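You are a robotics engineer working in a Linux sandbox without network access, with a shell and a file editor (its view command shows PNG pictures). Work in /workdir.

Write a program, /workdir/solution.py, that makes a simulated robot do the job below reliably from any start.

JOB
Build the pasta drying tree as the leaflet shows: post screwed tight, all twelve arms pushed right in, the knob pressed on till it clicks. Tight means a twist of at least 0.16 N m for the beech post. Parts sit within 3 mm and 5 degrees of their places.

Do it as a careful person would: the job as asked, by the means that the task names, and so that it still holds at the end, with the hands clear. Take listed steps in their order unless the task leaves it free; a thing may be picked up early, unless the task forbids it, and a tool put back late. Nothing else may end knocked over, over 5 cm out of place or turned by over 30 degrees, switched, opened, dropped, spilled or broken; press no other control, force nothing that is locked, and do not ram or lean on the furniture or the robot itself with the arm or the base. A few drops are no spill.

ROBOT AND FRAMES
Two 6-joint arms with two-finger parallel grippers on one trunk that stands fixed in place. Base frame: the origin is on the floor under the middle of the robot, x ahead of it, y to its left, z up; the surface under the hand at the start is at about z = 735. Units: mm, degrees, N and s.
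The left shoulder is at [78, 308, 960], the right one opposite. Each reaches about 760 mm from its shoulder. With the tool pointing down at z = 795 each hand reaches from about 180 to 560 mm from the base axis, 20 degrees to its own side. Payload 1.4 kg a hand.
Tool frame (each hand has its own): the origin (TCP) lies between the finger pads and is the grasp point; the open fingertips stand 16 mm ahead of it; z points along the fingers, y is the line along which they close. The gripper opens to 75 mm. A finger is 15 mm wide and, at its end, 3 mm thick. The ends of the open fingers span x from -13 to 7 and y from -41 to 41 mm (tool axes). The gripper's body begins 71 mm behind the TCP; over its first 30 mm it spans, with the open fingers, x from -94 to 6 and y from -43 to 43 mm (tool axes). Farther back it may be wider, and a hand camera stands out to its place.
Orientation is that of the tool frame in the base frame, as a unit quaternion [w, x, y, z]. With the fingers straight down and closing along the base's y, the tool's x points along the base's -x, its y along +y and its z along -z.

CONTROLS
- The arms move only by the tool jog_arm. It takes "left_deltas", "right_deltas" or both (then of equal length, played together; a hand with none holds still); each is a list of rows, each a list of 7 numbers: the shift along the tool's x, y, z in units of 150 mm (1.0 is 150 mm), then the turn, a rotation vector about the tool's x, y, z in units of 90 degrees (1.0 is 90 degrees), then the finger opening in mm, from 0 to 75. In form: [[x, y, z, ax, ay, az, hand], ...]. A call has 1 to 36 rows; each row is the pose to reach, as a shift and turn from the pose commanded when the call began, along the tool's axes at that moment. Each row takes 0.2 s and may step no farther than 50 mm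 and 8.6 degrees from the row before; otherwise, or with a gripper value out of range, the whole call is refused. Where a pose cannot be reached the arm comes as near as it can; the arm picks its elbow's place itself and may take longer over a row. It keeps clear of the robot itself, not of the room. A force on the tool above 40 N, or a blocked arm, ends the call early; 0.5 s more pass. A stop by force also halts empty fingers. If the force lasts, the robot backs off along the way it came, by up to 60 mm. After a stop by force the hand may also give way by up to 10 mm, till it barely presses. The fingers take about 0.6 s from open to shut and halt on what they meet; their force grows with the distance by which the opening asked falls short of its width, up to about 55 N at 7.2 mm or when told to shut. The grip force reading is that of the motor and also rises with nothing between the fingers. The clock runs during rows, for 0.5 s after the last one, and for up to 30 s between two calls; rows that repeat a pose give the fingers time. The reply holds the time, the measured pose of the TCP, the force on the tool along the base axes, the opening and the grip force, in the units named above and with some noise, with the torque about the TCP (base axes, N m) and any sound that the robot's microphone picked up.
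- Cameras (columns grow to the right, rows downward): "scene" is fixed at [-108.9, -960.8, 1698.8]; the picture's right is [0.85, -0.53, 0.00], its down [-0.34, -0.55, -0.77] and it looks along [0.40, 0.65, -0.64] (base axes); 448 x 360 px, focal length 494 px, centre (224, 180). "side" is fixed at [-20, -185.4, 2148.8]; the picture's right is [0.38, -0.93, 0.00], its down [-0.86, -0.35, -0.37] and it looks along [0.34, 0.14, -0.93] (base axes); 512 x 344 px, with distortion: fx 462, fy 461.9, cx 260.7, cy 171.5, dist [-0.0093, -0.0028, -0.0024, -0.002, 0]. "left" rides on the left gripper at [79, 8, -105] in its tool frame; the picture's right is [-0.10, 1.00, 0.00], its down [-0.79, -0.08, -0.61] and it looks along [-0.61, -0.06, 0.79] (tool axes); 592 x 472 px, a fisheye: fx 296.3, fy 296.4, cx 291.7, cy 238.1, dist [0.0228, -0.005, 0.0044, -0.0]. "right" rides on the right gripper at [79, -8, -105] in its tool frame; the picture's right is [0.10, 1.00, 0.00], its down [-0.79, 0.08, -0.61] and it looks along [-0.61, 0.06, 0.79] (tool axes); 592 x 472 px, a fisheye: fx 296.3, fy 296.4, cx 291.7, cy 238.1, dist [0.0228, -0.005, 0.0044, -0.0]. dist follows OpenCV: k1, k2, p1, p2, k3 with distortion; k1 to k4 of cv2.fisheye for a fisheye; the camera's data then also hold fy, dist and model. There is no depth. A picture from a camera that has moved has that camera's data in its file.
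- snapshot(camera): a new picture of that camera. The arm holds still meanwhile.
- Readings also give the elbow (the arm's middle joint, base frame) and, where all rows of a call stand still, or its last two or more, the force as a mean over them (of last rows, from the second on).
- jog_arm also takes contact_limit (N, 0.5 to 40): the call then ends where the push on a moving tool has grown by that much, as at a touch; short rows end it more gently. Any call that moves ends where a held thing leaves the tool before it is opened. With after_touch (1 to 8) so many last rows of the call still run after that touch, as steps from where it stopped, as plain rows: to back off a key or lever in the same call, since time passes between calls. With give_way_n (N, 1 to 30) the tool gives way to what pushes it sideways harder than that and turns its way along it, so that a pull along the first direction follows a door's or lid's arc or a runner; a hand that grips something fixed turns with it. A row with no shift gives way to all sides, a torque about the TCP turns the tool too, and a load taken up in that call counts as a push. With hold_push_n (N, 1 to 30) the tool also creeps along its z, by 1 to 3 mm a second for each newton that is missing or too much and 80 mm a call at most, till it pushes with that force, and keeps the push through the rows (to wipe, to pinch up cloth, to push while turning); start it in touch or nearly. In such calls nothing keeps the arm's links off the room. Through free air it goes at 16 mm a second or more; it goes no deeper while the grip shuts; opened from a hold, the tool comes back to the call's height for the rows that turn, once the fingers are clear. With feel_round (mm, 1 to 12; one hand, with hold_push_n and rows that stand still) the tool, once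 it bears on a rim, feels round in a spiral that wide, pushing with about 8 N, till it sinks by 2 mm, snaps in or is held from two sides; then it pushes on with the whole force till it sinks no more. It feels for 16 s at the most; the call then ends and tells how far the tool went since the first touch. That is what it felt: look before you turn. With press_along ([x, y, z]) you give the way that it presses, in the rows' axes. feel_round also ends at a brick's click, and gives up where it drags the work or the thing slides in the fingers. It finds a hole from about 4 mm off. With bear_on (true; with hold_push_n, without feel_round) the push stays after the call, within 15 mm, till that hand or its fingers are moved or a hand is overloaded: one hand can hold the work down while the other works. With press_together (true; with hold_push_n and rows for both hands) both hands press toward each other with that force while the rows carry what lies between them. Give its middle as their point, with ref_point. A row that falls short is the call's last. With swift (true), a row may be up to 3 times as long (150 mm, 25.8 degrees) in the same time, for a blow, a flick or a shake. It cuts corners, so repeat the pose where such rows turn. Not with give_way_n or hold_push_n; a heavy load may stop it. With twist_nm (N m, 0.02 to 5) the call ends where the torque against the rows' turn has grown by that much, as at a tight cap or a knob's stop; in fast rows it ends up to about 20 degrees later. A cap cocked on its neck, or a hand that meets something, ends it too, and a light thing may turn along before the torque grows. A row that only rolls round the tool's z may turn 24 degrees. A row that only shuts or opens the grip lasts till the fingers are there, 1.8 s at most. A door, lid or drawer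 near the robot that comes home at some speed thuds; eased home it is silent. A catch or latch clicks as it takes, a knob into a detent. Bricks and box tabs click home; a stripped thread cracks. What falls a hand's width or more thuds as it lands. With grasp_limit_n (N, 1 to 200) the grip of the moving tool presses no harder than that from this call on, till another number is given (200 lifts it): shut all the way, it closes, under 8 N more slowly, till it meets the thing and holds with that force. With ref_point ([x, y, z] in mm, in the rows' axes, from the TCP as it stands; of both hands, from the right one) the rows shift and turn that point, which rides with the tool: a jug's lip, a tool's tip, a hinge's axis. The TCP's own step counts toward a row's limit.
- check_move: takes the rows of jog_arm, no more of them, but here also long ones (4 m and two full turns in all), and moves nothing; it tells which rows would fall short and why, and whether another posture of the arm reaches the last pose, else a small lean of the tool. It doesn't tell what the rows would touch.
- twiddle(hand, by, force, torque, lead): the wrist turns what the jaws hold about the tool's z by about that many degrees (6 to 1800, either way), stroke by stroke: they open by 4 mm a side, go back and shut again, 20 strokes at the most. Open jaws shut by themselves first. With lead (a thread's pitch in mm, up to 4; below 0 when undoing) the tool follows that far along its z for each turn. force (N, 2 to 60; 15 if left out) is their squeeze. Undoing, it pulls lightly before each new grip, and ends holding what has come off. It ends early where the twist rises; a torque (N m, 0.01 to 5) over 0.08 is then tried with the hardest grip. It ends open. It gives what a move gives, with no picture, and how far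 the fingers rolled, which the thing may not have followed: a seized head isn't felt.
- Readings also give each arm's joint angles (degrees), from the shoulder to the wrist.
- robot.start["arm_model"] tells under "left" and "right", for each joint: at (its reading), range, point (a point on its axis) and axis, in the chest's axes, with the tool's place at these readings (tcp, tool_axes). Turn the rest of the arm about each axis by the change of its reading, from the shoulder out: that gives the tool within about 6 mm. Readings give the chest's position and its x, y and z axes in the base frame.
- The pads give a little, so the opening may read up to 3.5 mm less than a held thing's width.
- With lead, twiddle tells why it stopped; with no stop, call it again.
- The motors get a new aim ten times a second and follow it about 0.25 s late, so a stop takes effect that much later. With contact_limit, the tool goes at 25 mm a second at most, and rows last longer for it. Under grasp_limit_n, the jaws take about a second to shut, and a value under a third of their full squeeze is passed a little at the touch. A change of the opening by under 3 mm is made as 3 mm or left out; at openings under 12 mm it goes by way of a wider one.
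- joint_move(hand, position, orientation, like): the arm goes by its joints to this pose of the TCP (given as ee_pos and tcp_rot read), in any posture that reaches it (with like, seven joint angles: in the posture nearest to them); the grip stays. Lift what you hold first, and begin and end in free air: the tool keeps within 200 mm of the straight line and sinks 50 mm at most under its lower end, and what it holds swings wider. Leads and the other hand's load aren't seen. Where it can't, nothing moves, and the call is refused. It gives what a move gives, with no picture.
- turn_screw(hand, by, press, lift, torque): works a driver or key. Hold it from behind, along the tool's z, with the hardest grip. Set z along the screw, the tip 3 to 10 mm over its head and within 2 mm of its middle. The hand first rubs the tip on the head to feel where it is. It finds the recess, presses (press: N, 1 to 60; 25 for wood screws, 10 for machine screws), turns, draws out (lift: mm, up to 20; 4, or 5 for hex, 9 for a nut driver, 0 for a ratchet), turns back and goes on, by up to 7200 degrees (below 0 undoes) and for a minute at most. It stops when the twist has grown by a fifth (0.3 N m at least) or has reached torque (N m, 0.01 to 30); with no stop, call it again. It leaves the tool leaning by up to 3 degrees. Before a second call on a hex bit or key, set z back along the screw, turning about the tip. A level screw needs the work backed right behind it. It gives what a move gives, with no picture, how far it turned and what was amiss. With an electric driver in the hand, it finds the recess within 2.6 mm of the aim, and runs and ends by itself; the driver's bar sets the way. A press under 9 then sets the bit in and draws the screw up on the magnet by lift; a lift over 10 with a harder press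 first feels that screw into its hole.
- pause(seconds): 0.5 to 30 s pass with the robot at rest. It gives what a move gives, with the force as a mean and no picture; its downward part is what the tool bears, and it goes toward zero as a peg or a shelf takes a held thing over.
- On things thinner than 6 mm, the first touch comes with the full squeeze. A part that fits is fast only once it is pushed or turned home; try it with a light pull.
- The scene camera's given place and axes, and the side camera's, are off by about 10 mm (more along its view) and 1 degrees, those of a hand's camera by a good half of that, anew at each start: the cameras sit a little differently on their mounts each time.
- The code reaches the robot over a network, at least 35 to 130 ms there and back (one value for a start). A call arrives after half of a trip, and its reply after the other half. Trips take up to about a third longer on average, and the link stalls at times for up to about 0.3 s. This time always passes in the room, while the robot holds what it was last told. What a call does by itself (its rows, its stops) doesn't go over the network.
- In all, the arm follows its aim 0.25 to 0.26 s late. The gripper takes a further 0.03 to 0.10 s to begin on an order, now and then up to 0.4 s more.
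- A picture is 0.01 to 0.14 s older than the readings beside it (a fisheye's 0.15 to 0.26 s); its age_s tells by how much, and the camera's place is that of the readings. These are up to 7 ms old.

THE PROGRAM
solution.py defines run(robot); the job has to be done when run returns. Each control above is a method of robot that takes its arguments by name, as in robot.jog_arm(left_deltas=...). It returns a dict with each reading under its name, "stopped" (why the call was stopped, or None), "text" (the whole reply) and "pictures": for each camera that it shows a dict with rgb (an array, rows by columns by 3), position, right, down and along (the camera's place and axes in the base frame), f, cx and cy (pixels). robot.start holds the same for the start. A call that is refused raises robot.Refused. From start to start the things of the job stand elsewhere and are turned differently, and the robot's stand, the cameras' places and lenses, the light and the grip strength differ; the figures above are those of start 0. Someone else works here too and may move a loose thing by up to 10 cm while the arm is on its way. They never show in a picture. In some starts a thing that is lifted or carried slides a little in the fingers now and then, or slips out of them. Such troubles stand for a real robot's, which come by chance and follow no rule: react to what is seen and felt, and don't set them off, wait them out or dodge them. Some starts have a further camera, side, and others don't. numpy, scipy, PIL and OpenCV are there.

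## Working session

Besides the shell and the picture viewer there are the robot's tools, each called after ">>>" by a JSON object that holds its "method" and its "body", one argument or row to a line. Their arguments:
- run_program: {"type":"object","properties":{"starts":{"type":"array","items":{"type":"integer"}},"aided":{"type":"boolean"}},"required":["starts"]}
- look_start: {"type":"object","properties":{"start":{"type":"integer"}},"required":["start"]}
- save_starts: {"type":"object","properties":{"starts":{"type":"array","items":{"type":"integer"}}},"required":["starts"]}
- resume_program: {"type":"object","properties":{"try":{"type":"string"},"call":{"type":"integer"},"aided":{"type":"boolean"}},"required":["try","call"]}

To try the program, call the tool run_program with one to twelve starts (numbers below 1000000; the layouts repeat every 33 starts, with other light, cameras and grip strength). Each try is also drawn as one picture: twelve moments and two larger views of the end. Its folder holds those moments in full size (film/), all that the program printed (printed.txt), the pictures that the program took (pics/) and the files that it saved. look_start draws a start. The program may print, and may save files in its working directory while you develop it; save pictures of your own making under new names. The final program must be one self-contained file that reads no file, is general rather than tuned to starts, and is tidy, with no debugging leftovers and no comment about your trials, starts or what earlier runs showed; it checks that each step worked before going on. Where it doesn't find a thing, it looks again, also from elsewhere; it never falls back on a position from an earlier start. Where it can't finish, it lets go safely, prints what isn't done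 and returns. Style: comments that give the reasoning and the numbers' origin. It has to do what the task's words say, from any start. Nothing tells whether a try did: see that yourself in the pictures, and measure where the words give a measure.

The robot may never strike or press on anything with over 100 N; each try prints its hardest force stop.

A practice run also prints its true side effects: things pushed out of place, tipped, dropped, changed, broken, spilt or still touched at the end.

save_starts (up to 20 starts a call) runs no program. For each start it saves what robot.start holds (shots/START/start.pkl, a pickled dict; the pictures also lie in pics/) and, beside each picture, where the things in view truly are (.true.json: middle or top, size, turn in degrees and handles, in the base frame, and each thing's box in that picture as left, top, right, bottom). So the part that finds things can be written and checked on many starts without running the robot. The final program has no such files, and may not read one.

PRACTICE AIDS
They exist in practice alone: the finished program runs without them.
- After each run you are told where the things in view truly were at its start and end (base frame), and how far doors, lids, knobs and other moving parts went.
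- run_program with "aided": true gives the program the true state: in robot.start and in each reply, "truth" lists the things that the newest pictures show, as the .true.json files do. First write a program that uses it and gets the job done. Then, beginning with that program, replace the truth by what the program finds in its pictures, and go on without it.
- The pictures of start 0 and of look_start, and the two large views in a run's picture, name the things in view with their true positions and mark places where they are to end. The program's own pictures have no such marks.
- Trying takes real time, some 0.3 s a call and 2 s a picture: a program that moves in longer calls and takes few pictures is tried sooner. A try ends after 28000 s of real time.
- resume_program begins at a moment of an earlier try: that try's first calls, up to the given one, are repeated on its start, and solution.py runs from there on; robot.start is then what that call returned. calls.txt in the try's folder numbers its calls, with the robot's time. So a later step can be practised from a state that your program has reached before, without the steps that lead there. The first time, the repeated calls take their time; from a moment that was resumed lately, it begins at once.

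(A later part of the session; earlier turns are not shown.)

```bash
cd /workdir && python3 - <<'E'
import json,glob
seen=set()
for f in sorted(glob.glob('runs/01[0-3]_*/calls.jsonl')):
    for l in open(f):
        d=json.loads(l); r=d['r']
        if d['name'] not in('jog_arm','snapshot','start'): print(f,d['name'])
        s=r.get('stopped')
        if s and s[25:70] not in seen: seen.add(s[25:70]); print(f[5:17],d['n'],s[:420]); print()
        if 'heard' in r: print(f[5:17],d['n'],'heard',r['heard'])
E
```

```text
runs/012_start3/calls.jsonl check_move
runs/012_start3/calls.jsonl check_move
runs/012_start3/calls.jsonl check_move
runs/012_start3/calls.jsonl check_move
runs/012_start3/calls.jsonl check_move
runs/012_start3/calls.jsonl check_move
runs/012_start3/calls.jsonl check_move
runs/012_start3/calls.jsonl check_move
runs/012_start3/calls.jsonl check_move
runs/012_start3/calls.jsonl check_move
runs/012_start3/calls.jsonl check_move
runs/012_start3/calls.jsonl check_move
runs/012_start3/calls.jsonl check_move
runs/012_start3/calls.jsonl check_move
runs/012_start3/calls.jsonl check_move
runs/012_start3/calls.jsonl check_move
runs/012_start3/calls.jsonl check_move
runs/012_start3/calls.jsonl check_move
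runs/012_start3/calls.jsonl check_move
runs/012_start3/calls.jsonl check_move
runs/012_start3/calls.jsonl check_move
runs/012_start3/calls.jsonl check_move
runs/012_start3/calls.jsonl check_move
runs/012_start3/calls.jsonl check_move
runs/012_start3/calls.jsonl check_move
runs/012_start3/calls.jsonl check_move
runs/012_start3/calls.jsonl check_move
runs/012_start3/calls.jsonl check_move
runs/012_start3/calls.jsonl check_move
runs/012_start3/calls.jsonl check_move
runs/012_start3/calls.jsonl check_move
runs/012_start3/calls.jsonl check_move
runs/012_start3/calls.jsonl check_move
runs/012_start3/calls.jsonl check_move
runs/012_start3/calls.jsonl check_move
runs/012_start3/calls.jsonl check_move
runs/012_start3/calls.jsonl check_move
runs/012_start3/calls.jsonl check_move
runs/012_start3/calls.jsonl check_move
runs/012_start3/calls.jsonl check_move
runs/012_start3/calls.jsonl check_move
runs/012_start3/calls.jsonl check_move
runs/012_start3/calls.jsonl check_move
runs/012_start3/calls.jsonl check_move
runs/012_start3/calls.jsonl check_move
runs/012_start3/calls.jsonl check_move
runs/012_start3/calls.jsonl check_move
runs/012_start3/calls.jsonl check_move
runs/012_start3/calls.jsonl check_move
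runs/012_start3/calls.jsonl check_move
runs/012_start3/calls.jsonl check_move
runs/012_start3/calls.jsonl check_move
runs/012_start3/calls.jsonl check_move
runs/012_start3/calls.jsonl check_move
runs/012_start3/calls.jsonl check_move
runs/012_start3/calls.jsonl check_move
runs/012_start3/calls.jsonl check_move
runs/012_start3/calls.jsonl check_move
runs/012_start3/calls.jsonl check_move
runs/012_start3/calls.jsonl check_move
runs/012_start3/calls.jsonl check_move
runs/012_start3/calls.jsonl check_move
runs/012_start3/calls.jsonl check_move
runs/012_start3/calls.jsonl check_move
runs/012_start3/calls.jsonl check_move
runs/012_start3/calls.jsonl check_move
runs/012_start3/calls.jsonl check_move
runs/012_start3/calls.jsonl check_move
runs/012_start3/calls.jsonl check_move
runs/012_start3/calls.jsonl check_move
runs/012_start3/calls.jsonl check_move
runs/012_start3/calls.jsonl check_move
runs/012_start3/calls.jsonl check_move
runs/012_start3/calls.jsonl check_move
runs/012_start3/calls.jsonl check_move
runs/012_start3/calls.jsonl check_move
runs/012_start3/calls.jsonl check_move
runs/012_start3/calls.jsonl check_move
runs/012_start3/calls.jsonl check_move
runs/012_start3/calls.jsonl check_move
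runs/012_start3/calls.jsonl check_move
runs/012_start3/calls.jsonl check_move
runs/012_start3/calls.jsonl check_move
runs/012_start3/calls.jsonl check_move
runs/012_start3/calls.jsonl check_move
runs/012_start3/calls.jsonl check_move
runs/012_start3/calls.jsonl check_move
runs/012_start3/calls.jsonl check_move
runs/012_start3/calls.jsonl check_move
runs/012_start3/calls.jsonl check_move
runs/012_start3/calls.jsonl check_move
runs/012_start3/calls.jsonl check_move
runs/012_start3/calls.jsonl check_move
runs/012_start3/calls.jsonl check_move
runs/012_start3/calls.jsonl check_move
runs/012_start3/calls.jsonl check_move
runs/012_start3/calls.jsonl check_move
runs/012_start3/calls.jsonl check_move
runs/012_start3/calls.jsonl check_move
runs/012_start3/calls.jsonl check_move
runs/012_start3/calls.jsonl check_move
runs/012_start3/calls.jsonl check_move
runs/012_start3/calls.jsonl check_move
runs/012_start3/calls.jsonl check_move
runs/012_start3/calls.jsonl check_move
runs/012_start3/calls.jsonl check_move
runs/012_start3/calls.jsonl check_move
runs/012_start3/calls.jsonl check_move
runs/012_start3/calls.jsonl check_move
runs/012_start3/calls.jsonl check_move
runs/012_start3/calls.jsonl check_move
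runs/012_start3/calls.jsonl check_move
runs/012_start3/calls.jsonl check_move
runs/012_start3/calls.jsonl check_move
runs/012_start3/calls.jsonl check_move
runs/012_start3/calls.jsonl check_move
runs/012_start3/calls.jsonl check_move
runs/012_start3/calls.jsonl check_move
runs/012_start3/calls.jsonl check_move
runs/012_start3/calls.jsonl check_move
runs/012_start3/calls.jsonl check_move
runs/012_start3/calls.jsonl check_move
runs/012_start3/calls.jsonl check_move
runs/012_start3/calls.jsonl check_move
runs/012_start3/calls.jsonl check_move
runs/012_start3/calls.jsonl check_move
runs/012_start3/calls.jsonl check_move
runs/012_start3/calls.jsonl check_move
runs/012_start3/calls.jsonl check_move
runs/012_start3/calls.jsonl check_move
runs/012_start3/calls.jsonl check_move
runs/012_start3/calls.jsonl check_move
runs/012_start3/calls.jsonl check_move
runs/012_start3/calls.jsonl check_move
runs/012_start3/calls.jsonl check_move
runs/012_start3/calls.jsonl check_move
runs/012_start3/calls.jsonl check_move
runs/012_start3/calls.jsonl check_move
runs/012_start3/calls.jsonl check_move
runs/012_start3/calls.jsonl check_move
runs/012_start3/calls.jsonl check_move
runs/012_start3/calls.jsonl check_move
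runs/012_start3/calls.jsonl check_move
runs/012_start3/calls.jsonl check_move
runs/012_start3/calls.jsonl check_move
runs/012_start3/calls.jsonl check_move
runs/012_start3/calls.jsonl check_move
runs/012_start3/calls.jsonl check_move
runs/012_start3/calls.jsonl check_move
runs/012_start3/calls.jsonl check_move
runs/012_start3/calls.jsonl check_move
runs/012_start3/calls.jsonl check_move
runs/012_start3/calls.jsonl check_move
runs/012_start3/calls.jsonl check_move
runs/012_start3/calls.jsonl check_move
runs/012_start3/calls.jsonl check_move
runs/012_start3/calls.jsonl check_move
runs/012_start3/calls.jsonl check_move
runs/012_start3/calls.jsonl check_move
runs/012_start3/calls.jsonl check_move
runs/012_start3/calls.jsonl check_move
runs/012_start3/calls.jsonl check_move
runs/012_start3/calls.jsonl check_move
runs/012_start3/calls.jsonl check_move
runs/012_start3/calls.jsonl check_move
runs/012_start3/calls.jsonl check_move
runs/012_start3/calls.jsonl check_move
runs/012_start3/calls.jsonl check_move
runs/012_start3/calls.jsonl check_move
runs/012_start3/calls.jsonl check_move
runs/012_start3/calls.jsonl check_move
runs/012_start3/calls.jsonl check_move
runs/012_start3/calls.jsonl check_move
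runs/012_start3/calls.jsonl check_move
runs/012_start3/calls.jsonl check_move
runs/012_start3/calls.jsonl check_move
runs/012_start3/calls.jsonl check_move
runs/012_start3/calls.jsonl check_move
runs/012_start3/calls.jsonl check_move
runs/012_start3/calls.jsonl check_move
runs/012_start3/calls.jsonl check_move
runs/012_start3/calls.jsonl check_move
runs/012_start3/calls.jsonl check_move
runs/012_start3/calls.jsonl check_move
runs/012_start3/calls.jsonl check_move
runs/012_start3/calls.jsonl check_move
runs/012_start3/calls.jsonl check_move
runs/012_start3/calls.jsonl check_move
runs/012_start3/calls.jsonl check_move
runs/012_start3/calls.jsonl check_move
runs/012_start3/calls.jsonl check_move
runs/012_start3/calls.jsonl check_move
runs/012_start3/calls.jsonl check_move
runs/012_start3/calls.jsonl check_move
runs/012_start3/calls.jsonl check_move
runs/012_start3/calls.jsonl check_move
runs/012_start3/calls.jsonl check_move
runs/012_start3/calls.jsonl check_move
runs/012_start3/calls.jsonl check_move
runs/012_start3/calls.jsonl check_move
runs/012_start3/calls.jsonl check_move
runs/012_start3/calls.jsonl check_move
runs/012_start3/calls.jsonl check_move
runs/012_start3/calls.jsonl check_move
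runs/012_start3/calls.jsonl check_move
runs/012_start3/calls.jsonl check_move
runs/012_start3/calls.jsonl check_move
runs/012_start3/calls.jsonl check_move
runs/012_start3/calls.jsonl check_move
runs/012_start3/calls.jsonl check_move
runs/012_start3/calls.jsonl check_move
runs/012_start3/calls.jsonl check_move
runs/012_start3/calls.jsonl check_move
runs/012_start3/calls.jsonl check_move
runs/012_start3/calls.jsonl check_move
runs/012_start3/calls.jsonl check_move
runs/012_start3/calls.jsonl check_move
runs/012_start3/calls.jsonl check_move
runs/012_start3/calls.jsonl check_move
runs/012_start3/calls.jsonl check_move
runs/012_start3/calls.jsonl check_move
runs/012_start3/calls.jsonl check_move
runs/012_start3/calls.jsonl check_move
runs/012_start3/calls.jsonl check_move
runs/012_start3/calls.jsonl check_move
runs/012_start3/calls.jsonl check_move
runs/012_start3/calls.jsonl check_move
runs/012_start3/calls.jsonl check_move
runs/012_start3/calls.jsonl check_move
runs/012_start3/calls.jsonl check_move
runs/012_start3/calls.jsonl check_move
runs/012_start3/calls.jsonl check_move
runs/012_start3/calls.jsonl check_move
runs/012_start3/calls.jsonl check_move
runs/012_start3/calls.jsonl check_move
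runs/012_start3/calls.jsonl check_move
runs/012_start3/calls.jsonl check_move
runs/012_start3/calls.jsonl check_move
runs/012_start3/calls.jsonl check_move
runs/012_start3/calls.jsonl check_move
runs/012_start3/calls.jsonl check_move
runs/012_start3/calls.jsonl check_move
runs/012_start3/calls.jsonl check_move
runs/012_start3/calls.jsonl check_move
runs/012_start3/calls.jsonl check_move
runs/012_start3/calls.jsonl check_move
runs/012_start3/calls.jsonl check_move
runs/012_start3/calls.jsonl check_move
runs/012_start3/calls.jsonl check_move
runs/012_start3/calls.jsonl check_move
runs/012_start3/calls.jsonl check_move
runs/012_start3/calls.jsonl check_move
runs/012_start3/calls.jsonl check_move
runs/012_start3/calls.jsonl check_move
runs/012_start3/calls.jsonl check_move
runs/012_start3/calls.jsonl check_move
runs/012_start3/calls.jsonl check_move
runs/012_start3/calls.jsonl check_move
runs/012_start3/calls.jsonl check_move
runs/012_start3/calls.jsonl check_move
runs/012_start3/calls.jsonl check_move
runs/012_start3/calls.jsonl check_move
runs/012_start3/calls.jsonl check_move
runs/012_start3/calls.jsonl check_move
runs/012_start3/calls.jsonl check_move
runs/012_start3/calls.jsonl check_move
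runs/012_start3/calls.jsonl check_move
runs/012_start3/calls.jsonl check_move
runs/012_start3/calls.jsonl check_move
runs/012_start3/calls.jsonl check_move
runs/012_start3/calls.jsonl check_move
runs/012_start3/calls.jsonl check_move
runs/012_start3/calls.jsonl check_move
runs/012_start3/calls.jsonl check_move
runs/012_start3/calls.jsonl check_move
runs/012_start3/calls.jsonl check_move
runs/012_start3/calls.jsonl check_move
runs/012_start3/calls.jsonl check_move
runs/012_start3/calls.jsonl check_move
runs/012_start3/calls.jsonl check_move
runs/012_start3/calls.jsonl check_move
runs/012_start3/calls.jsonl check_move
runs/012_start3/calls.jsonl check_move
runs/012_start3/calls.jsonl check_move
runs/012_start3/calls.jsonl check_move
runs/012_start3/calls.jsonl check_move
runs/012_start3/calls.jsonl check_move
runs/012_start3/calls.jsonl check_move
runs/012_start3/calls.jsonl check_move
runs/012_start3/calls.jsonl check_move
runs/012_start3/calls.jsonl check_move
runs/012_start3/calls.jsonl check_move
runs/012_start3/calls.jsonl check_move
runs/012_start3/calls.jsonl check_move
runs/012_start3/calls.jsonl check_move
runs/012_start3/calls.jsonl check_move
runs/012_start3/calls.jsonl check_move
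runs/012_start3/calls.jsonl check_move
runs/012_start3/calls.jsonl check_move
runs/012_start3/calls.jsonl check_move
runs/012_start3/calls.jsonl check_move
runs/012_start3/calls.jsonl check_move
runs/012_start3/calls.jsonl check_move
runs/012_start3/calls.jsonl check_move
runs/012_start3/calls.jsonl check_move
runs/012_start3/calls.jsonl check_move
runs/012_start3/calls.jsonl check_move
runs/012_start3/calls.jsonl check_move
runs/012_start3/calls.jsonl check_move
runs/012_start3/calls.jsonl check_move
runs/012_start3/calls.jsonl check_move
runs/012_start3/calls.jsonl check_move
runs/012_start3/calls.jsonl check_move
runs/012_start3/calls.jsonl check_move
runs/012_start3/calls.jsonl check_move
runs/012_start3/calls.jsonl check_move
runs/012_start3/calls.jsonl check_move
runs/012_start3/calls.jsonl check_move
runs/012_start3/calls.jsonl check_move
runs/012_start3/calls.jsonl check_move
runs/012_start3/calls.jsonl check_move
runs/012_start3/calls.jsonl check_move
runs/012_start3/calls.jsonl check_move
runs/012_start3/calls.jsonl check_move
runs/012_start3/calls.jsonl check_move
runs/012_start3/calls.jsonl check_move
runs/012_start3/calls.jsonl check_move
runs/012_start3/calls.jsonl check_move
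runs/012_start3/calls.jsonl check_move
runs/012_start3/calls.jsonl check_move
runs/012_start3/calls.jsonl check_move
runs/012_start3/calls.jsonl check_move
runs/012_start3/calls.jsonl check_move
runs/012_start3/calls.jsonl check_move
runs/012_start3/calls.jsonl check_move
runs/012_start3/calls.jsonl check_move
runs/012_start3/calls.jsonl check_move
runs/012_start3/calls.jsonl check_move
runs/012_start3/calls.jsonl check_move
runs/012_start3/calls.jsonl check_move
runs/012_start6/calls.jsonl check_move
runs/012_start6/calls.jsonl check_move
runs/012_start6/calls.jsonl check_move
runs/012_start6/calls.jsonl check_move
runs/012_start6/calls.jsonl check_move
runs/012_start6/calls.jsonl check_move
runs/012_start6/calls.jsonl check_move
runs/012_start6/calls.jsonl check_move
runs/012_start6/calls.jsonl check_move
runs/012_start6/calls.jsonl check_move
runs/012_start6/calls.jsonl check_move
runs/012_start6/calls.jsonl check_move
runs/012_start6/calls.jsonl check_move
runs/012_start6/calls.jsonl check_move
runs/012_start6/calls.jsonl check_move
runs/012_start6/calls.jsonl check_move
runs/012_start6/calls.jsonl check_move
runs/012_start6/calls.jsonl check_move
runs/012_start6/calls.jsonl check_move
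runs/012_start6/calls.jsonl check_move
runs/012_start6/calls.jsonl check_move
runs/012_start6/calls.jsonl check_move
runs/012_start6/calls.jsonl check_move
runs/012_start6/calls.jsonl check_move
runs/012_start6/calls.jsonl check_move
runs/012_start6/calls.jsonl check_move
runs/012_start6/calls.jsonl check_move
runs/012_start6/calls.jsonl check_move
runs/012_start6/calls.jsonl check_move
runs/012_start6/calls.jsonl check_move
runs/012_start6/calls.jsonl check_move
runs/012_start6/calls.jsonl check_move
runs/012_start6/calls.jsonl check_move
runs/012_start6/calls.jsonl check_move
runs/012_start6/calls.jsonl check_move
runs/012_start6/calls.jsonl check_move
runs/012_start6/calls.jsonl check_move
runs/012_start6/calls.jsonl check_move
runs/012_start6/calls.jsonl check_move
runs/012_start6/calls.jsonl check_move
runs/012_start6/calls.jsonl check_move
runs/012_start6/calls.jsonl check_move
runs/012_start6/calls.jsonl check_move
runs/012_start6/calls.jsonl check_move
runs/012_start6/calls.jsonl check_move
runs/012_start6/calls.jsonl check_move
runs/012_start6/calls.jsonl check_move
runs/012_start6/calls.jsonl check_move
runs/012_start6/calls.jsonl check_move
runs/012_start6/calls.jsonl check_move
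runs/012_start6/calls.jsonl check_move
runs/012_start6/calls.jsonl check_move
runs/012_start6/calls.jsonl check_move
runs/012_start6/calls.jsonl check_move
runs/012_start6/calls.jsonl check_move
runs/012_start6/calls.jsonl check_move
runs/012_start6/calls.jsonl check_move
runs/012_start6/calls.jsonl check_move
runs/012_start6/calls.jsonl check_move
runs/012_start6/calls.jsonl check_move
runs/012_start6/calls.jsonl check_move
runs/012_start6/calls.jsonl check_move
runs/012_start6/calls.jsonl check_move
runs/012_start6/calls.jsonl check_move
runs/012_start6/calls.jsonl check_move
runs/012_start6/calls.jsonl check_move
runs/012_start6/calls.jsonl check_move
runs/012_start6/calls.jsonl check_move
runs/012_start6/calls.jsonl check_move
runs/012_start6/calls.jsonl check_move
runs/012_start6/calls.jsonl check_move
runs/012_start6/calls.jsonl check_move
runs/012_start6/calls.jsonl check_move
runs/012_start6/calls.jsonl check_move
runs/012_start6/calls.jsonl check_move
runs/012_start6/calls.jsonl check_move
runs/012_start6/calls.jsonl check_move
runs/012_start6/calls.jsonl check_move
runs/012_start6/calls.jsonl check_move
runs/012_start6/calls.jsonl check_move
runs/012_start6/calls.jsonl check_move
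runs/012_start6/calls.jsonl check_move
runs/012_start6/calls.jsonl check_move
runs/012_start6/calls.jsonl check_move
runs/012_start6/calls.jsonl check_move
runs/012_start6/calls.jsonl check_move
runs/012_start6/calls.jsonl check_move
runs/012_start6/calls.jsonl check_move
runs/012_start6/calls.jsonl check_move
runs/012_start6/calls.jsonl check_move
runs/012_start6/calls.jsonl check_move
runs/012_start6/calls.jsonl check_move
runs/012_start6/calls.jsonl check_move
runs/012_start6/calls.jsonl check_move
runs/012_start6/calls.jsonl check_move
runs/012_start6/calls.jsonl check_move
runs/012_start6/calls.jsonl check_move
runs/012_start6/calls.jsonl check_move
runs/012_start6/calls.jsonl check_move
runs/012_start6/calls.jsonl check_move
runs/012_start6/calls.jsonl check_move
runs/012_start6/calls.jsonl check_move
runs/012_start6/calls.jsonl check_move
runs/012_start6/calls.jsonl check_move
runs/012_start6/calls.jsonl check_move
runs/012_start6/calls.jsonl check_move
runs/012_start6/calls.jsonl check_move
runs/012_start6/calls.jsonl check_move
runs/012_start6/calls.jsonl check_move
runs/012_start6/calls.jsonl check_move
runs/012_start6/calls.jsonl check_move
runs/012_start6/calls.jsonl check_move
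runs/012_start6/calls.jsonl check_move
runs/012_start6/calls.jsonl check_move
runs/012_start6/calls.jsonl check_move
runs/012_start6/calls.jsonl check_move
runs/012_start6/calls.jsonl check_move
runs/012_start6/calls.jsonl check_move
runs/012_start6/calls.jsonl check_move
runs/012_start6/calls.jsonl check_move
runs/012_start6/calls.jsonl check_move
runs/012_start6/calls.jsonl check_move
runs/012_start6/calls.jsonl check_move
runs/012_start6/calls.jsonl check_move
runs/012_start6/calls.jsonl check_move
runs/012_start6/calls.jsonl check_move
runs/012_start6/calls.jsonl check_move
runs/012_start6/calls.jsonl check_move
runs/012_start6/calls.jsonl check_move
runs/012_start6/calls.jsonl check_move
runs/012_start6/calls.jsonl check_move
runs/012_start6/calls.jsonl check_move
runs/012_start6/calls.jsonl check_move
runs/012_start6/calls.jsonl check_move
runs/012_start6/calls.jsonl check_move
runs/012_start6/calls.jsonl check_move
runs/012_start6/calls.jsonl check_move
runs/012_start6/calls.jsonl check_move
runs/012_start6/calls.jsonl check_move
runs/012_start6/calls.jsonl check_move
runs/012_start6/calls.jsonl check_move
runs/012_start6/calls.jsonl check_move
runs/012_start6/calls.jsonl check_move
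runs/012_start6/calls.jsonl check_move
runs/012_start6/calls.jsonl check_move
runs/012_start6/calls.jsonl check_move
runs/012_start6/calls.jsonl check_move
runs/012_start6/calls.jsonl check_move
runs/012_start6/calls.jsonl check_move
runs/012_start6/calls.jsonl check_move
runs/012_start6/calls.jsonl check_move
runs/012_start6/calls.jsonl check_move
runs/012_start6/calls.jsonl check_move
runs/012_start6/calls.jsonl check_move
runs/012_start6/calls.jsonl check_move
runs/012_start6/calls.jsonl check_move
runs/012_start6/calls.jsonl check_move
runs/012_start6/calls.jsonl check_move
runs/012_start6/calls.jsonl check_move
runs/012_start6/calls.jsonl check_move
runs/012_start6/calls.jsonl check_move
runs/012_start6/calls.jsonl check_move
runs/012_start6/calls.jsonl check_move
runs/012_start6/calls.jsonl check_move
runs/012_start6/calls.jsonl check_move
runs/012_start6/calls.jsonl check_move
runs/012_start6/calls.jsonl check_move
runs/012_start6/calls.jsonl check_move
runs/012_start6/calls.jsonl check_move
runs/012_start6/calls.jsonl check_move
runs/012_start6/calls.jsonl check_move
runs/012_start6/calls.jsonl check_move
runs/012_start6/calls.jsonl check_move
runs/012_start6/calls.jsonl check_move
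runs/012_start6/calls.jsonl check_move
runs/012_start6/calls.jsonl check_move
runs/012_start6/calls.jsonl check_move
runs/012_start6/calls.jsonl check_move
runs/012_start6/calls.jsonl check_move
runs/012_start6/calls.jsonl check_move
runs/012_start6/calls.jsonl check_move
runs/012_start6/calls.jsonl check_move
runs/012_start6/calls.jsonl check_move
runs/012_start6/calls.jsonl check_move
runs/012_start6/calls.jsonl check_move
runs/012_start6/calls.jsonl check_move
runs/012_start6/calls.jsonl check_move
runs/012_start6/calls.jsonl check_move
runs/012_start6/calls.jsonl check_move
runs/012_start6/calls.jsonl check_move
runs/012_start6/calls.jsonl check_move
runs/012_start6/calls.jsonl check_move
runs/012_start6/calls.jsonl check_move
runs/012_start6/calls.jsonl check_move
runs/012_start6/calls.jsonl check_move
runs/012_start6/calls.jsonl check_move
runs/012_start6/calls.jsonl check_move
runs/012_start6/calls.jsonl check_move
runs/012_start6/calls.jsonl check_move
runs/012_start6/calls.jsonl check_move
runs/012_start6/calls.jsonl check_move
runs/012_start6/calls.jsonl check_move
runs/012_start6/calls.jsonl check_move
runs/012_start6/calls.jsonl check_move
runs/012_start6/calls.jsonl check_move
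runs/012_start6/calls.jsonl check_move
runs/012_start6/calls.jsonl check_move
runs/012_start6/calls.jsonl check_move
runs/012_start6/calls.jsonl check_move
runs/012_start6/calls.jsonl check_move
runs/012_start6/calls.jsonl check_move
runs/012_start6/calls.jsonl check_move
runs/012_start6/calls.jsonl check_move
runs/012_start6/calls.jsonl check_move
runs/012_start6/calls.jsonl check_move
runs/012_start6/calls.jsonl check_move
runs/012_start6/calls.jsonl check_move
runs/012_start6/calls.jsonl check_move
runs/012_start6/calls.jsonl check_move
runs/012_start6/calls.jsonl check_move
runs/012_start6/calls.jsonl check_move
runs/012_start6/calls.jsonl check_move
runs/012_start6/calls.jsonl check_move
runs/012_start6/calls.jsonl check_move
runs/012_start6/calls.jsonl check_move
runs/012_start6/calls.jsonl check_move
runs/012_start6/calls.jsonl check_move
runs/012_start6/calls.jsonl check_move
runs/012_start6/calls.jsonl check_move
runs/012_start6/calls.jsonl check_move
runs/012_start6/calls.jsonl check_move
runs/012_start6/calls.jsonl check_move
runs/012_start6/calls.jsonl check_move
runs/012_start6/calls.jsonl check_move
runs/012_start6/calls.jsonl check_move
runs/012_start6/calls.jsonl check_move
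runs/012_start6/calls.jsonl check_move
runs/012_start6/calls.jsonl check_move
runs/012_start6/calls.jsonl check_move
runs/012_start6/calls.jsonl check_move
runs/012_start6/calls.jsonl check_move
runs/012_start6/calls.jsonl check_move
runs/012_start6/calls.jsonl check_move
runs/012_start6/calls.jsonl check_move
runs/012_start6/calls.jsonl check_move
runs/012_start6/calls.jsonl check_move
runs/012_start6/calls.jsonl check_move
runs/012_start6/calls.jsonl check_move
runs/012_start6/calls.jsonl check_move
runs/012_start6/calls.jsonl check_move
runs/012_start6/calls.jsonl check_move
runs/012_start6/calls.jsonl check_move
runs/012_start6/calls.jsonl check_move
runs/012_start6/calls.jsonl check_move
runs/012_start6/calls.jsonl check_move
runs/012_start6/calls.jsonl check_move
runs/012_start6/calls.jsonl check_move
runs/012_start6/calls.jsonl check_move
runs/012_start6/calls.jsonl check_move
runs/012_start6/calls.jsonl check_move
runs/012_start6/calls.jsonl check_move
runs/012_start6/calls.jsonl check_move
runs/012_start6/calls.jsonl check_move
runs/012_start6/calls.jsonl check_move
runs/012_start6/calls.jsonl check_move
runs/012_start6/calls.jsonl check_move
runs/012_start6/calls.jsonl check_move
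runs/012_start6/calls.jsonl check_move
runs/012_start6/calls.jsonl check_move
runs/012_start6/calls.jsonl check_move
runs/012_start6/calls.jsonl check_move
runs/012_start6/calls.jsonl check_move
runs/012_start6/calls.jsonl check_move
runs/012_start6/calls.jsonl check_move
runs/012_start6/calls.jsonl check_move
runs/012_start6/calls.jsonl check_move
runs/012_start6/calls.jsonl check_move
runs/012_start6/calls.jsonl check_move
runs/012_start6/calls.jsonl check_move
runs/012_start6/calls.jsonl check_move
runs/012_start6/calls.jsonl check_move
runs/012_start6/calls.jsonl check_move
runs/012_start6/calls.jsonl check_move
runs/012_start6/calls.jsonl check_move
runs/012_start6/calls.jsonl check_move
runs/012_start6/calls.jsonl check_move
runs/012_start6/calls.jsonl check_move
runs/012_start6/calls.jsonl check_move
runs/012_start6/calls.jsonl check_move
runs/012_start6/calls.jsonl check_move
runs/012_start6/calls.jsonl check_move
runs/012_start6/calls.jsonl check_move
runs/012_start6/calls.jsonl check_move
runs/012_start6/calls.jsonl check_move
runs/012_start6/calls.jsonl check_move
runs/012_start6/calls.jsonl check_move
runs/012_start6/calls.jsonl check_move
runs/012_start6/calls.jsonl check_move
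runs/012_start6/calls.jsonl check_move
runs/012_start6/calls.jsonl check_move
runs/012_start6/calls.jsonl check_move
runs/012_start6/calls.jsonl check_move
runs/012_start6/calls.jsonl check_move
runs/012_start6/calls.jsonl check_move
runs/012_start6/calls.jsonl check_move
runs/012_start6/calls.jsonl check_move
runs/012_start6/calls.jsonl check_move
runs/012_start6/calls.jsonl check_move
runs/012_start6/calls.jsonl check_move
runs/012_start6/calls.jsonl check_move
runs/012_start6/calls.jsonl check_move
runs/012_start6/calls.jsonl check_move
runs/012_start6/calls.jsonl check_move
runs/012_start6/calls.jsonl check_move
runs/012_start6/calls.jsonl check_move
runs/012_start6/calls.jsonl check_move
runs/012_start6/calls.jsonl check_move
runs/012_start6/calls.jsonl check_move
runs/012_start6/calls.jsonl check_move
runs/012_start6/calls.jsonl check_move
runs/012_start6/calls.jsonl check_move
runs/012_start6/calls.jsonl check_move
runs/012_start6/calls.jsonl check_move
runs/012_start6/calls.jsonl check_move
runs/012_start6/calls.jsonl check_move
runs/012_start6/calls.jsonl check_move
runs/012_start6/calls.jsonl check_move
runs/012_start6/calls.jsonl check_move
runs/012_start6/calls.jsonl check_move
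runs/012_start6/calls.jsonl check_move
runs/012_start6/calls.jsonl check_move
runs/012_start6/calls.jsonl check_move
runs/012_start6/calls.jsonl check_move
runs/012_start6/calls.jsonl check_move
runs/012_start6/calls.jsonl check_move
runs/012_start6/calls.jsonl check_move
runs/012_start6/calls.jsonl check_move
runs/012_start6/calls.jsonl check_move
runs/012_start6/calls.jsonl check_move
runs/012_start6/calls.jsonl check_move
013_start0/c 213 stopped in row 7 (right hand): the force on the tool passed its limit at 44 N (the readings are from after the stop); the commanded pose is now the measured one

013_start14/ 31 stopped in row 11 (right hand): the held thing left the tool; the commanded pose is now the measured one

013_start9/c 40 stopped in row 1 (right hand): the held thing left the tool; the commanded pose is now the measured one

013_start9/c 287 heard thud
```

```bash
cd /workdir && cat > lagplot.py <<'E'
import sys,re,numpy as np
import matplotlib; matplotlib.use('Agg'); import matplotlib.pyplot as plt
runs=sys.argv[1:]
fig,ax=plt.subplots(len(runs),2,figsize=(15,2*len(runs)),squeeze=False)
for i,r in enumerate(runs):
    D={'l':[], 'r':[]}
    for l in open(f'runs/{r}/dbg.txt'):
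        m=re.match(r'\[(\d+)\] play (\w) rows=(\d+) .*lag \[(.*?)\] F \[(.*?)\] w (\S+)',l)
        if m and float(m[6])>45: D[m[2]].append([int(m[1])]+[float(x) for x in m[4].split()])
    for j,k in enumerate('lr'):
        d=np.array(D[k]); 
        for c,n in zip(range(1,4),'xyz'): ax[i,j].plot(d[:,0],d[:,c],'.-',label=n)
        ax[i,j].plot(d[:,0],3*d[:,6],'k.',label='3rz'); ax[i,j].set_ylim(-12,12); ax[i,j].set_title(r+k,fontsize=8); ax[i,j].grid(); ax[i,j].set_xlim(0,140)
ax[0,0].legend(fontsize=6); plt.tight_layout(); plt.savefig('v/lag.png',dpi=80)
E
python3 lagplot.py 013_start0 013_start3 013_start9 013_start11 013_start14 2>&1 | tail -3
```

```text
    import matplotlib; matplotlib.use('Agg'); import matplotlib.pyplot as plt
    ^^^^^^^^^^^^^^^^^
ModuleNotFoundError: No module named 'matplotlib'
```

```bash
cd /workdir && cat > lagplot.py <<'E'
import sys,re,numpy as np
for r in sys.argv[3:]:
    D={'l':[], 'r':[]}
    for l in open(f'runs/{r}/dbg.txt'):
        m=re.match(r'\[(\d+)\] play (\w) rows=(\d+) .*lag \[(.*?)\] F \[(.*?)\] w (\S+)',l)
        if m and float(m[6])>45 and int(sys.argv[1])<=int(m[1])<=int(sys.argv[2]): v=[float(x) for x in m[4].split()]; D[m[2]].append(f"{m[1]}:{v[0]:.0f},{v[1]:.0f},{v[2]:.0f}/{v[5]:.1f}")
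    for k in 'lr': print(r[4:],k,' '.join(D[k])[:520])
E
python3 lagplot.py 0 125 013_start0 013_start3 013_start9 013_start14
```

```text
start0 l 1:-1,1,-1/0.4 4:3,1,1/0.4 7:0,0,2/-0.5 10:0,1,0/-0.1 14:-2,-1,-0/-0.0 16:0,-1,-1/0.3 23:-0,1,1/-0.3 25:1,1,1/-0.3 27:-1,-2,-2/0.4 28:-0,-2,-1/0.5 55:-0,-0,-0/0.4 59:0,-0,-0/0.5 62:0,0,0/0.5 65:0,-0,-0/0.5 68:0,-0,-0/0.7 71:0,1,1/0.3 74:-1,1,-0/0.4 77:0,0,1/0.2 80:1,-0,-1/0.3 83:0,0,1/0.6 86:0,0,1/0.4 88:0,-0,3/0.3 89:-1,-2,-0/-0.0
start0 r 1:1,0,1/0.2 4:3,0,-1/-0.2 7:1,1,-0/0.4 10:1,0,0/0.4 13:-1,-0,0/-0.3 43:0,3,-2/0.4 46:2,-1,2/0.1 50:-1,-2,3/-0.3 56:1,1,-0/0.2 89:-0,-1,1/-0.3
start3 l 1:0,-2,3/-0.6 4:1,-1,0/0.2 7:0,-1,1/-0.5 10:0,1,-1/-0.3 13:-1,0,1/0.3 32:-0,1,0/0.4 35:1,-0,-0/0.5 38:0,-0,1/-0.4 41:-1,2,0/0.0 44:-2,2,2/1.0 59:1,2,-2/1.4 61:-0,1,-0/1.5 62:1,3,1/1.8 63:2,3,2/1.5 114:2,5,-1/1.3 118:1,6,-1/1.2 121:1,6,-1/1.5 124:1,6,-0/2.8
start3 r 1:-1,1,1/0.4 4:2,1,-1/-0.2 7:1,1,0/0.6 10:1,1,-0/0.5 14:0,-0,-1/-0.2 16:0,-0,-2/0.0 17:0,-0,-1/-0.1 23:2,-1,0/0.1 25:-0,0,-0/-0.1 27:-4,2,-5/-0.1 28:-6,5,-9/-0.1 29:-6,6,-10/0.4 31:3,-2,7/0.1 32:3,-4,6/-0.1 35:3,-4,5/-0.6 38:3,-2,7/0.1 41:1,-4,3/0.1 45:2,2,6/-0.6 47:-3,4,-3/0.1 48:-4,6,-3/0.3 49:-4,8,-2/0.5 50:-5,8,-2/0.4 56:2,-1,7/-0.3 58:-1,2,4/0.2 78:-4,1,6/-0.0 81:0,1,5/-0.4 84:-0,2,5/0.4 87:1,-0,4/0.3 102:1,2,3/0.2 105:2,-1,6/-0.7 109:-1,-4,4/-0.1 115:2,2,5/0.3
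start9 l 1:-1,-1,1/0.1 4:2,-1,-0/0.3 7:0,-1,1/-0.7 10:-0,1,-0/-0.4 13:-1,1,1/0.3 26:1,-0,-1/-0.4 28:2,2,-1/-0.3 29:2,2,-1/-0.3 101:4,2,1/0.0 105:3,3,0/-0.1 108:3,2,-0/-0.3 111:4,3,-0/-0.3 114:4,2,-0/0.0 117:4,3,-1/-0.2 120:3,3,-0/-0.3 123:3,3,-0/-0.3
start9 r 1:0,-1,-0/0.1 4:1,1,-0/-0.2 7:-1,1,0/0.6 10:-0,0,-1/0.3 14:1,2,2/-0.1 16:1,0,-0/-0.1 23:-0,-1,1/0.5 25:-1,-0,1/0.6 42:-4,-0,0/-0.3 45:-1,1,3/-0.5 48:-1,1,2/0.2 51:-3,0,1/-0.0 67:2,2,2/-0.1 70:4,1,2/-0.5 78:-5,-1,-0/-0.1 85:3,3,2/0.1 88:4,0,3/-0.6 96:-4,-1,0/-0.2 102:2,1,2/-0.2
start14 l 1:-1,-0,-0/-0.4 4:3,-1,-0/0.1 7:-0,-1,1/-0.5 10:1,0,0/-0.5 13:-1,1,-0/0.3 32:-1,1,-0/0.3 35:1,0,-1/0.2 38:-0,-0,-1/-0.2 41:-1,2,-2/0.1 44:-1,1,-0/0.6 56:-1,-1,-1/0.4 58:-1,-2,-0/0.5 85:-1,0,-1/0.7 89:-1,1,-2/0.7 92:-1,1,-1/0.5 95:-1,1,-1/0.4 98:-0,0,-1/0.5 101:-1,0,-1/0.7 104:-0,1,-0/0.6 107:-1,1,-2/0.6 110:-1,1,-1/0.6 113:-0,1,-1/0.4 116:-1,1,-1/0.7 119:-1,1,-1/0.6 122:-1,2,-1/0.2 125:-1,1,-1/0.7
start14 r 1:-1,0,0/0.2 4:2,0,-0/-0.5 7:-0,1,1/0.4 10:-0,-0,-1/0.3 14:0,2,-0/-0.1 16:-3,2,-2/-0.2 17:-3,4,-4/-0.3 23:-1,1,1/-0.1 25:0,0,-0/0.2 27:-0,1,-0/0.1 32:-2,-1,2/-0.3 35:2,0,0/-0.1 38:-0,1,2/0.4 41:-0,0,-1/0.2 45:-1,3,0/-0.2 47:2,1,-0/-0.2 53:0,1,1/0.2 55:-0,0,1/-0.5 73:-0,1,-0/0.3 76:1,1,2/-0.1 80:0,-0,1/-0.5 86:-1,1,-1/0.4
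```

```bash
cd /workdir && python3 - <<'E' | head -40
import json,glob
for f in sorted(glob.glob('runs/013_*/calls.jsonl')):
    for l in open(f):
        d=json.loads(l); r=d['r']
        ex=[(k[:70],str(v)[:170]) for k,v in r.items() if not k.startswith(('left_','right_','chest','left j','right j','stop')) and k not in ('text','time_s','pictures','truth','arm_model')]
        if ex and d['name']=='jog_arm': print(f[9:17],d['n'],ex)
E
W=150 ./lg.sh 013_start3 44 66 "  see|viewpoint|TRUTH|rack|holes|post (ly|st)" | sed -E 's/^(\[[0-9]+\]) play/\1/' | head -30
```

```text
start3/c 132 [('left hand out of reach, approached as far as the arm can', 'row 1 (row 1: the arm would meet the other arm; short by 4.0 mm and 0.0 degrees)')]
start6/c 34 [('left hand out of reach, approached as far as the arm can', 'row 3 (row 3: the arm would meet the other arm; short by 8.0 mm and 0.0 degrees)')]
start6/c 36 [('left hand out of reach, approached as far as the arm can', 'row 1 (row 1: the arm would meet the other arm; short by 3.0 mm and 4.0 degrees)')]
start6/c 37 [('left hand out of reach, approached as far as the arm can', 'row 1 (row 1: the arm would meet the other arm; short by 5.0 mm and 5.0 degrees)')]
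start6/c 38 [('left hand out of reach, approached as far as the arm can', 'row 1 (row 1: the arm would meet the other arm; short by 5.0 mm and 5.0 degrees)')]
start6/c 39 [('left hand out of reach, approached as far as the arm can', 'row 1 (row 1: the arm would meet the other arm; short by 5.0 mm and 5.0 degrees)')]
start6/c 40 [('left hand out of reach, approached as far as the arm can', 'row 1 (row 1: the arm would meet the other arm; short by 5.0 mm and 5.0 degrees)')]
start6/c 41 [('left hand out of reach, approached as far as the arm can', 'row 2 (row 2: the arm would meet the other arm; short by 10.0 mm and 13.0 degrees)')]
start9/c 242 [('right hand out of reach, approached as far as the arm can', 'row 8 (row 8: joint 4 at its end (1 is at the shoulder); short by 8.0 mm and 4.0 degrees)')]
start9/c 287 [('heard', 'thud')]
[44] l rows=10 t=59.4 at [282.1 319.1 1051.6] lag [-2.1 2. 1.9 0.2 0.3 1.] F [1.1 0.1 -0.2] w 75.0 
[45] r rows=13 t=62.6 at [288.3 -86.1 791.9] lag [2.2 1.6 5.9 0.6 0.4 -0.6] F [-2.3 -0.6 1.3] w 50.1 
[47] r rows=7 t=64.7 at [258.2 -68. 756.1] lag [-2.8 3.8 -2.9 1.1 0.1 0.1] F [7.6 -11.2 21.8] w 49.4 
[48] r rows=3 t=65.8 at [256.8 -66. 753.5] lag [-4.3 5.5 -3.2 2.1 0.4 0.3] F [9.7 -14.7 28.5] w 49.3 
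[49] r rows=2 t=66.8 at [255.6 -66.5 752.6] lag [-4.5 7.7 -2.5 3.2 0.4 0.5] F [9.4 -14.9 28.7] w 49.5 
[50] r rows=2 t=67.7 at [255.5 -65.2 752.5] lag [-4.6 8.5 -1.7 4.1 0.2 0.4] F [7.7 -14.4 30.2] w 49.7 
[51] r rows=2 t=69.0 at [256.2 -63.1 758.2] lag [-0.3 0.4 0.2 0. 0. 0.1] F [5.7 -1.2 10.4] w 30.2 {'grasp_limit_n': 200} stopped in row 2 (right 
[52] r rows=4 t=70.4 at [253.8 -63.3 798.2] lag [2. 0.6 5.2 -0.2 -0.1 -0.1] F [2.4 0.1 -2.] w 29.9 
[54] r rows=11 t=73.4 at [489.8 -234.4 802.2] lag [3.7 -2. 4.8 -0.1 -1. -0.5] F [-1.4 -0.2 0.8] w 29.9 
[55] r rows=7 t=75.3 at [495.5 -237.2 772.1] lag [2. -1.1 4.3 0. -0.5 -0.5] F [-0.1 -0.2 1.6] w 30.2 
[56] r rows=9 t=77.9 at [456.5 -216.7 808.2] lag [1.8 -0.7 6.7 -0.2 -0.3 -0.3] F [2.6 0.5 -1.] w 48.0 
[57] post plan 75.78 ('left', (80, 19.0, 100))
[58] r rows=10 t=80.9 at [280.5 -323.2 1048.7] lag [-0.8 2.5 4. 0.1 -0.4 0.2] F [1.2 -0.3 1.6] w 48.0 
[59] l rows=8 t=83.1 at [311.6 67.9 817.8] lag [1.1 2.1 -1.5 0.3 0.5 1.4] F [1.3 -0.2 0.8] w 62.0 
[61] l rows=6 t=85.0 at [293.4 66. 760.3] lag [-0. 1.2 -0.3 -0.1 0.6 1.5] F [-0.1 0. 1.1] w 62.0 
[62] l rows=3 t=86.2 at [292.1 65. 759.2] lag [1.3 3.4 0.6 0. 0.6 1.8] F [-2.7 1.1 1.6] w 62.0 
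[63] l rows=2 t=87.1 at [292.6 67.7 758.4] lag [2. 2.9 2.1 -0. 0.4 1.5] F [1.1 -0.7 -0.8] w 62.0 
[64] l rows=2 t=88.3 at [293.7 67. 759.] lag [0.9 3.6 1.6 0. 0.6 1.5] F [1.3 -0.8 -0.6] w 43.2 {'grasp_limit_n': 200} 
[65] l rows=4 t=89.6 at [295.2 66.8 806.1] lag [-0.4 4.2 3.8 0.2 0.9 1.3] F [0.4 0.5 -2.8] w 43.2 
```

```bash
cd /workdir && cat > t_lag.py <<'E'
import sys,json,numpy as np
exec(open('src/p1_base.py').read())
GIVE = np.array([0.17, 0.15, 0.33, 3.0, 3.6, 5.7])
np.set_printoptions(precision=2,suppress=True,linewidth=200)
def T(r,h):
    w,x,y,z=r[h+'_tcp_rot']; return frame(Rotation.from_quat([x,y,z,w]).as_matrix(),r[h+'_ee_pos'])
A=[]
for run,last in (('013_start0',108),('013_start11',110),('013_start14',30),('013_start9',39),('013_start6',33),('013_start3',29)):
    told={}; B=[]
    for l in open(f'runs/{run}/calls.jsonl'):
        d=json.loads(l); r=d['r']
        if d['n']>last: break
        for h,s in (('left',1),('right',-1)):
            if d['name']=='start': told[h]=T(r,h)
            if d['name']=='jog_arm' and h+'_deltas' in d['kw']:
                row=np.array(d['kw'][h+'_deltas'][-1]); told[h]=told[h]@frame(rot(row[3:6]*90),row[:3]*150)
                q=joints_for(s,T(r,h)); lag=joints_for(s,told[h])-q
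                tool,pts,ax=chain(s,q); F=np.array(r[h+'_force']); M=np.array(r[h+'_wrist_torque'])
                tq=dot(ax,np.cross(place(tool)-pts,F)/1000+M)
                B.append(np.r_[lag,-tq])
    B=np.array(B); A.append(B)
    k=(B[:,:6]*B[:,6:]).sum(0)/(B[:,6:]**2).sum(0)
    print(run,len(B),'k',k,'rms lag',B[:,:6].std(0),'res',(B[:,:6]-GIVE*B[:,6:]).std(0),'mean',(B[:,:6]-GIVE*B[:,6:]).mean(0))
E
python3 t_lag.py
```

```text
013_start0 82 k [0.1  0.11 0.23 0.43 0.64 2.68] rms lag [0.14 0.23 0.33 0.77 0.68 0.45] res [0.14 0.21 0.34 1.24 1.19 0.5 ] mean [-0.05  0.11 -0.08  0.48 -0.05  0.05]
013_start11 78 k [0.04 0.   0.14 0.6  0.8  2.54] rms lag [0.16 0.33 0.44 1.19 0.72 0.49] res [0.17 0.34 0.46 1.66 1.04 0.53] mean [-0.01  0.1   0.09  0.56  0.01 -0.01]
013_start14 21 k [0.19 0.14 0.12 0.21 0.78 2.09] rms lag [0.14 0.34 0.27 0.46 0.38 0.3 ] res [0.1  0.26 0.34 1.34 0.68 0.41] mean [ 0.02 -0.   -0.    0.38  0.14  0.01]
013_start9 29 k [0.11 0.08 0.05 0.66 2.47 3.02] rms lag [0.13 0.19 0.26 1.28 0.61 0.39] res [0.13 0.19 0.4  2.02 0.5  0.37] mean [ 0.01  0.03 -0.03  0.62 -0.1  -0.05]
013_start6 23 k [-0.39  0.14 -0.14  0.19 -1.21  2.47] rms lag [0.21 0.33 0.51 0.39 0.27 0.34] res [0.22 0.32 0.66 1.92 0.51 0.39] mean [ 0.   -0.03  0.04  0.26  0.08 -0.07]
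013_start3 21 k [0.16 0.15 0.1  0.79 2.94 1.45] rms lag [0.26 0.42 0.39 0.91 0.56 0.3 ] res [0.12 0.19 0.41 1.53 0.43 0.44] mean [ 0.03  0.2  -0.32  0.06 -0.04 -0.05]
```

```bash
cd /workdir && for s in 0 3 9 11 14; do echo "== $s"; n=$(grep -E "play . .* w [4-9]\.[0-9] .*grasp_limit" runs/013_start$s/dbg.txt | head -1 | sed -E 's/^\[([0-9]+)\].*/\1/'); [ -n "$n" ] && W=150 ./lg.sh 013_start$s $((n-3)) $((n+5)) "  see|viewpoint" | sed -E 's/^(\[[0-9]+\]) play/\1/; s/ beech.*//; s/\{.*//' | head -11; done
```

```text
== 0
[33] r rows=11 t=52.4 at [316.8 -62.1 839.6] lag [0.7 -1.1 -1.6 -0.4 -0.2 -0.4] F [-1. -1.4 1.4] w 26.2 
[34] TRUTH marbl[317,-64,752,160,0]
[35] r rows=7 t=54.6 at [317.6 -62.8 778.8] lag [0.7 -0.3 -0.9 -0.4 -0.1 -0.1] F [-0.5 0.7 2.1] w 26.2 
[36] r rows=2 t=56.0 at [319. -62.2 778.7] lag [-0.6 -0.9 -0.8 -0.2 -0.2 0.] F [-2.1 -1.5 1.2] w 6.9 
[37] r rows=19 t=60.5 at [393.4 -10.3 778.5] lag [-3.6 0.7 0.2 0.6 0.9 0.4] F [3.7 1.2 0.2] w 6.9 
[38] r rows=8 t=62.9 at [392.2 -10.6 836.] lag [0.4 0.8 2.4 0.3 -0. 0.] F [1.6 0.5 -1.5] w 25.1 
[39] TRUTH marbl[393,-13,752,163,0]
[40] r rows=11 t=66.0 at [279.6 -318.9 1052.8] lag [-0.3 -0.1 -0.1 0.2 -0. 0.1] F [0. 0. -1.4] w 25.1 
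[41] l rows=10 t=68.6 at [387.9 -15.1 851.5] lag [3.3 0.5 5.7 -0.6 -1.4 1.3] F [-1.4 2.9 -1.3] w 43.0 
== 3
[71] r rows=2 t=98.2 at [461.7 -8.5 776.7] lag [7.6 -3.5 3.2 -0.5 -1.2 -0.3] F [-5.1 -1.2 1.7] w 26.0 
[72] r rows=2 t=99.2 at [467.2 -10.7 777.2] lag [4.9 -2.6 4.1 -0.5 -0.9 -0.3] F [-2.2 -2.7 1.] w 26.0 
[73] r rows=2 t=100.1 at [467. -10.9 777.1] lag [2.5 -1.6 5.1 -0.7 -0.3 -0.3] F [4.9 2.8 2.2] w 26.0 
[74] r rows=2 t=101.2 at [466.6 -11.3 777.5] lag [3. -1.2 4.8 -0.3 -0.8 -0.3] F [-4.1 -3.5 1.1] w 6.9 
[75] r rows=14 t=104.6 at [422.6 8.9 776.4] lag [-22.7 1.2 1.1 0.8 5.7 0.1] F [4.5 -2.3 2.3] w 7.2 
[76] r rows=8 t=107.0 at [401.4 16.2 825.2] lag [2. 1.5 7.4 0.4 -0.4 -0.3] F [1.3 0.2 -2.] w 25.1 
[77] TRUTH marbl[429,8,752,-122,0]
[77] MISHAP finish
[78] l rows=15 t=110.7 at [279.3 323.3 1046.8] lag [0.3 0.8 3.6 0.2 -0.4 0.4] F [-0.4 1. -3.1] w 43.2 
[78] r rows=15 t=110.7 at [283.4 -324.8 1044.8] lag [-4.4 0.9 6.3 0.3 -0.5 -0.] F [0.4 -0.9 -0.4] w 74.9 
[79] TRUTH marbl[429,8,752,-122,0]
== 9
[35] TRUTH marbl[627,13,752,-5,0]
[36] r rows=9 t=56.2 at [624.8 7.4 778.7] lag [-1.9 1.2 -2.4 -0.1 0.3 -0.1] F [-6.1 -2.8 0.2] w 26.5 
[37] r rows=2 t=57.1 at [622.8 7.9 775.8] lag [-1.9 2. -2. -0. 0.4 -0.3] F [3.4 1.5 2.7] w 26.4 
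[38] r rows=2 t=58.3 at [622.5 8.8 776.1] lag [-1.6 1.1 -2.3 -0.3 0.1 -0.2] F [-6.5 -3.3 0.8] w 7.0 
[39] r rows=36 t=66.1 at [410.3 -47.6 774.9] lag [-27.5 -7.1 -13.7 -1.8 6.8 1.5] F [7.7 1. 0.5] w 6.9 
[40] r rows=7 t=67.2 at [403.8 -48.1 777.2] lag [-0.3 0.5 0.2 0. -0. 0.] F [0.5 0. 0.] w 0.0 stopped in row 1 (right hand): the held thing left t
[40] MISHAP on.py", line 1715, in mount_post
[41] r rows=9 t=69.8 at [367.2 -68.1 820.2] lag [2. 0.8 2.2 0. -0.8 -0.5] F [2. 1.8 -1.4] w 18.0 
[42] l rows=15 t=73.4 at [283.3 315.6 1044.2] lag [-3.5 0. 5. 0.9 -1.9 -0.2] F [-0.2 0. -3.8] w 43.5 
[42] r rows=15 t=73.4 at [283.3 -318.5 1051.] lag [-3.5 -0.1 0.5 0.6 -1. -0.3] F [0.5 -0.6 0.2] w 75.0 
[43] TRUTH marbl[428,-40,752,-16,0]
== 11
[36] TRUTH marbl[486,90,752,-95,0]
[37] l rows=6 t=59.6 at [487.1 91.5 781.4] lag [-0.4 -0.9 -3.3 0.1 0.1 0.2] F [-0.3 0.4 1.] w 26.1 
[38] l rows=2 t=60.6 at [486.7 91.5 776.7] lag [-0.4 -1.7 -1.8 0.1 -0.2 0.] F [-4.5 0.8 1.2] w 26.1 
[39] l rows=2 t=61.8 at [487.7 90.9 776.4] lag [-1.4 -1.2 -1.5 0.4 0.2 0.1] F [-0.3 1.1 1.3] w 7.0 
[40] l rows=17 t=66.0 at [411.8 28.3 776.5] lag [-21.3 2.5 -0.1 0. 5. -0.8] F [8.9 -2. 0.7] w 7.7 
[41] l rows=8 t=68.5 at [406.6 29. 833.7] lag [-0.2 -0.4 2.6 -0.2 0.2 0.1] F [0.8 -0.7 -1.1] w 25.6 
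[42] TRUTH marbl[420,35,752,-136,0]
[42] MISHAP finish
[43] l rows=16 t=72.5 at [280.2 318. 1052.1] lag [1.3 1.3 0.6 -0.3 0.1 -0.4] F [1.4 0.5 0.8] w 75.0 
[43] r rows=16 t=72.5 at [277.7 -321. 1052.1] lag [2.3 -0.2 1.5 0. -0.5 0.4] F [-1.6 0.5 -4.2] w 43.5 
[44] TRUTH marbl[420,35,752,-136,0]
== 14
[63] r rows=11 t=99.9 at [464.4 86.1 830.6] lag [0.9 0.5 -1.5 -0. -0.5 -0.4] F [-4.5 -3.8 0.2] w 25.8 
[64] TRUTH marbl[498,97,752,-5,0]
[65] r rows=7 t=102.1 at [493.1 95.1 778.2] lag [1.5 -0.4 -1.1 -0.2 0.1 0.3] F [-3.6 -3.6 0.8] w 25.8 
[66] r rows=2 t=103.4 at [493.6 95.1 778.7] lag [1.1 -0.5 -1.6 0.1 0.1 0.] F [-2. -2.5 1.9] w 7.0 
[67] r rows=30 t=110.0 at [386. 33.9 777.6] lag [-1.7 -5.3 1.1 -1.1 0.3 -0.5] F [1.3 2.2 0.5] w 7.0 
[68] r rows=9 t=112.6 at [357.1 24.9 827.3] lag [-0.4 -0. 1.9 -0.2 -0.1 -0.3] F [1. 1. -0.5] w 24.9 
[69] TRUTH marbl[395,40,752,34,0]
[70] r rows=9 t=115.3 at [282.6 -319.1 1054.2] lag [-0.6 0.4 -0.8 0.4 0.1 0.3] F [-1.7 -0.5 -2.7] w 24.9 
[71] l rows=10 t=117.9 at [389.2 35.7 852.6] lag [3.4 1.6 5.8 0.1 -1.6 1.3] F [-1.4 3.6 -1.] w 43.2 
```

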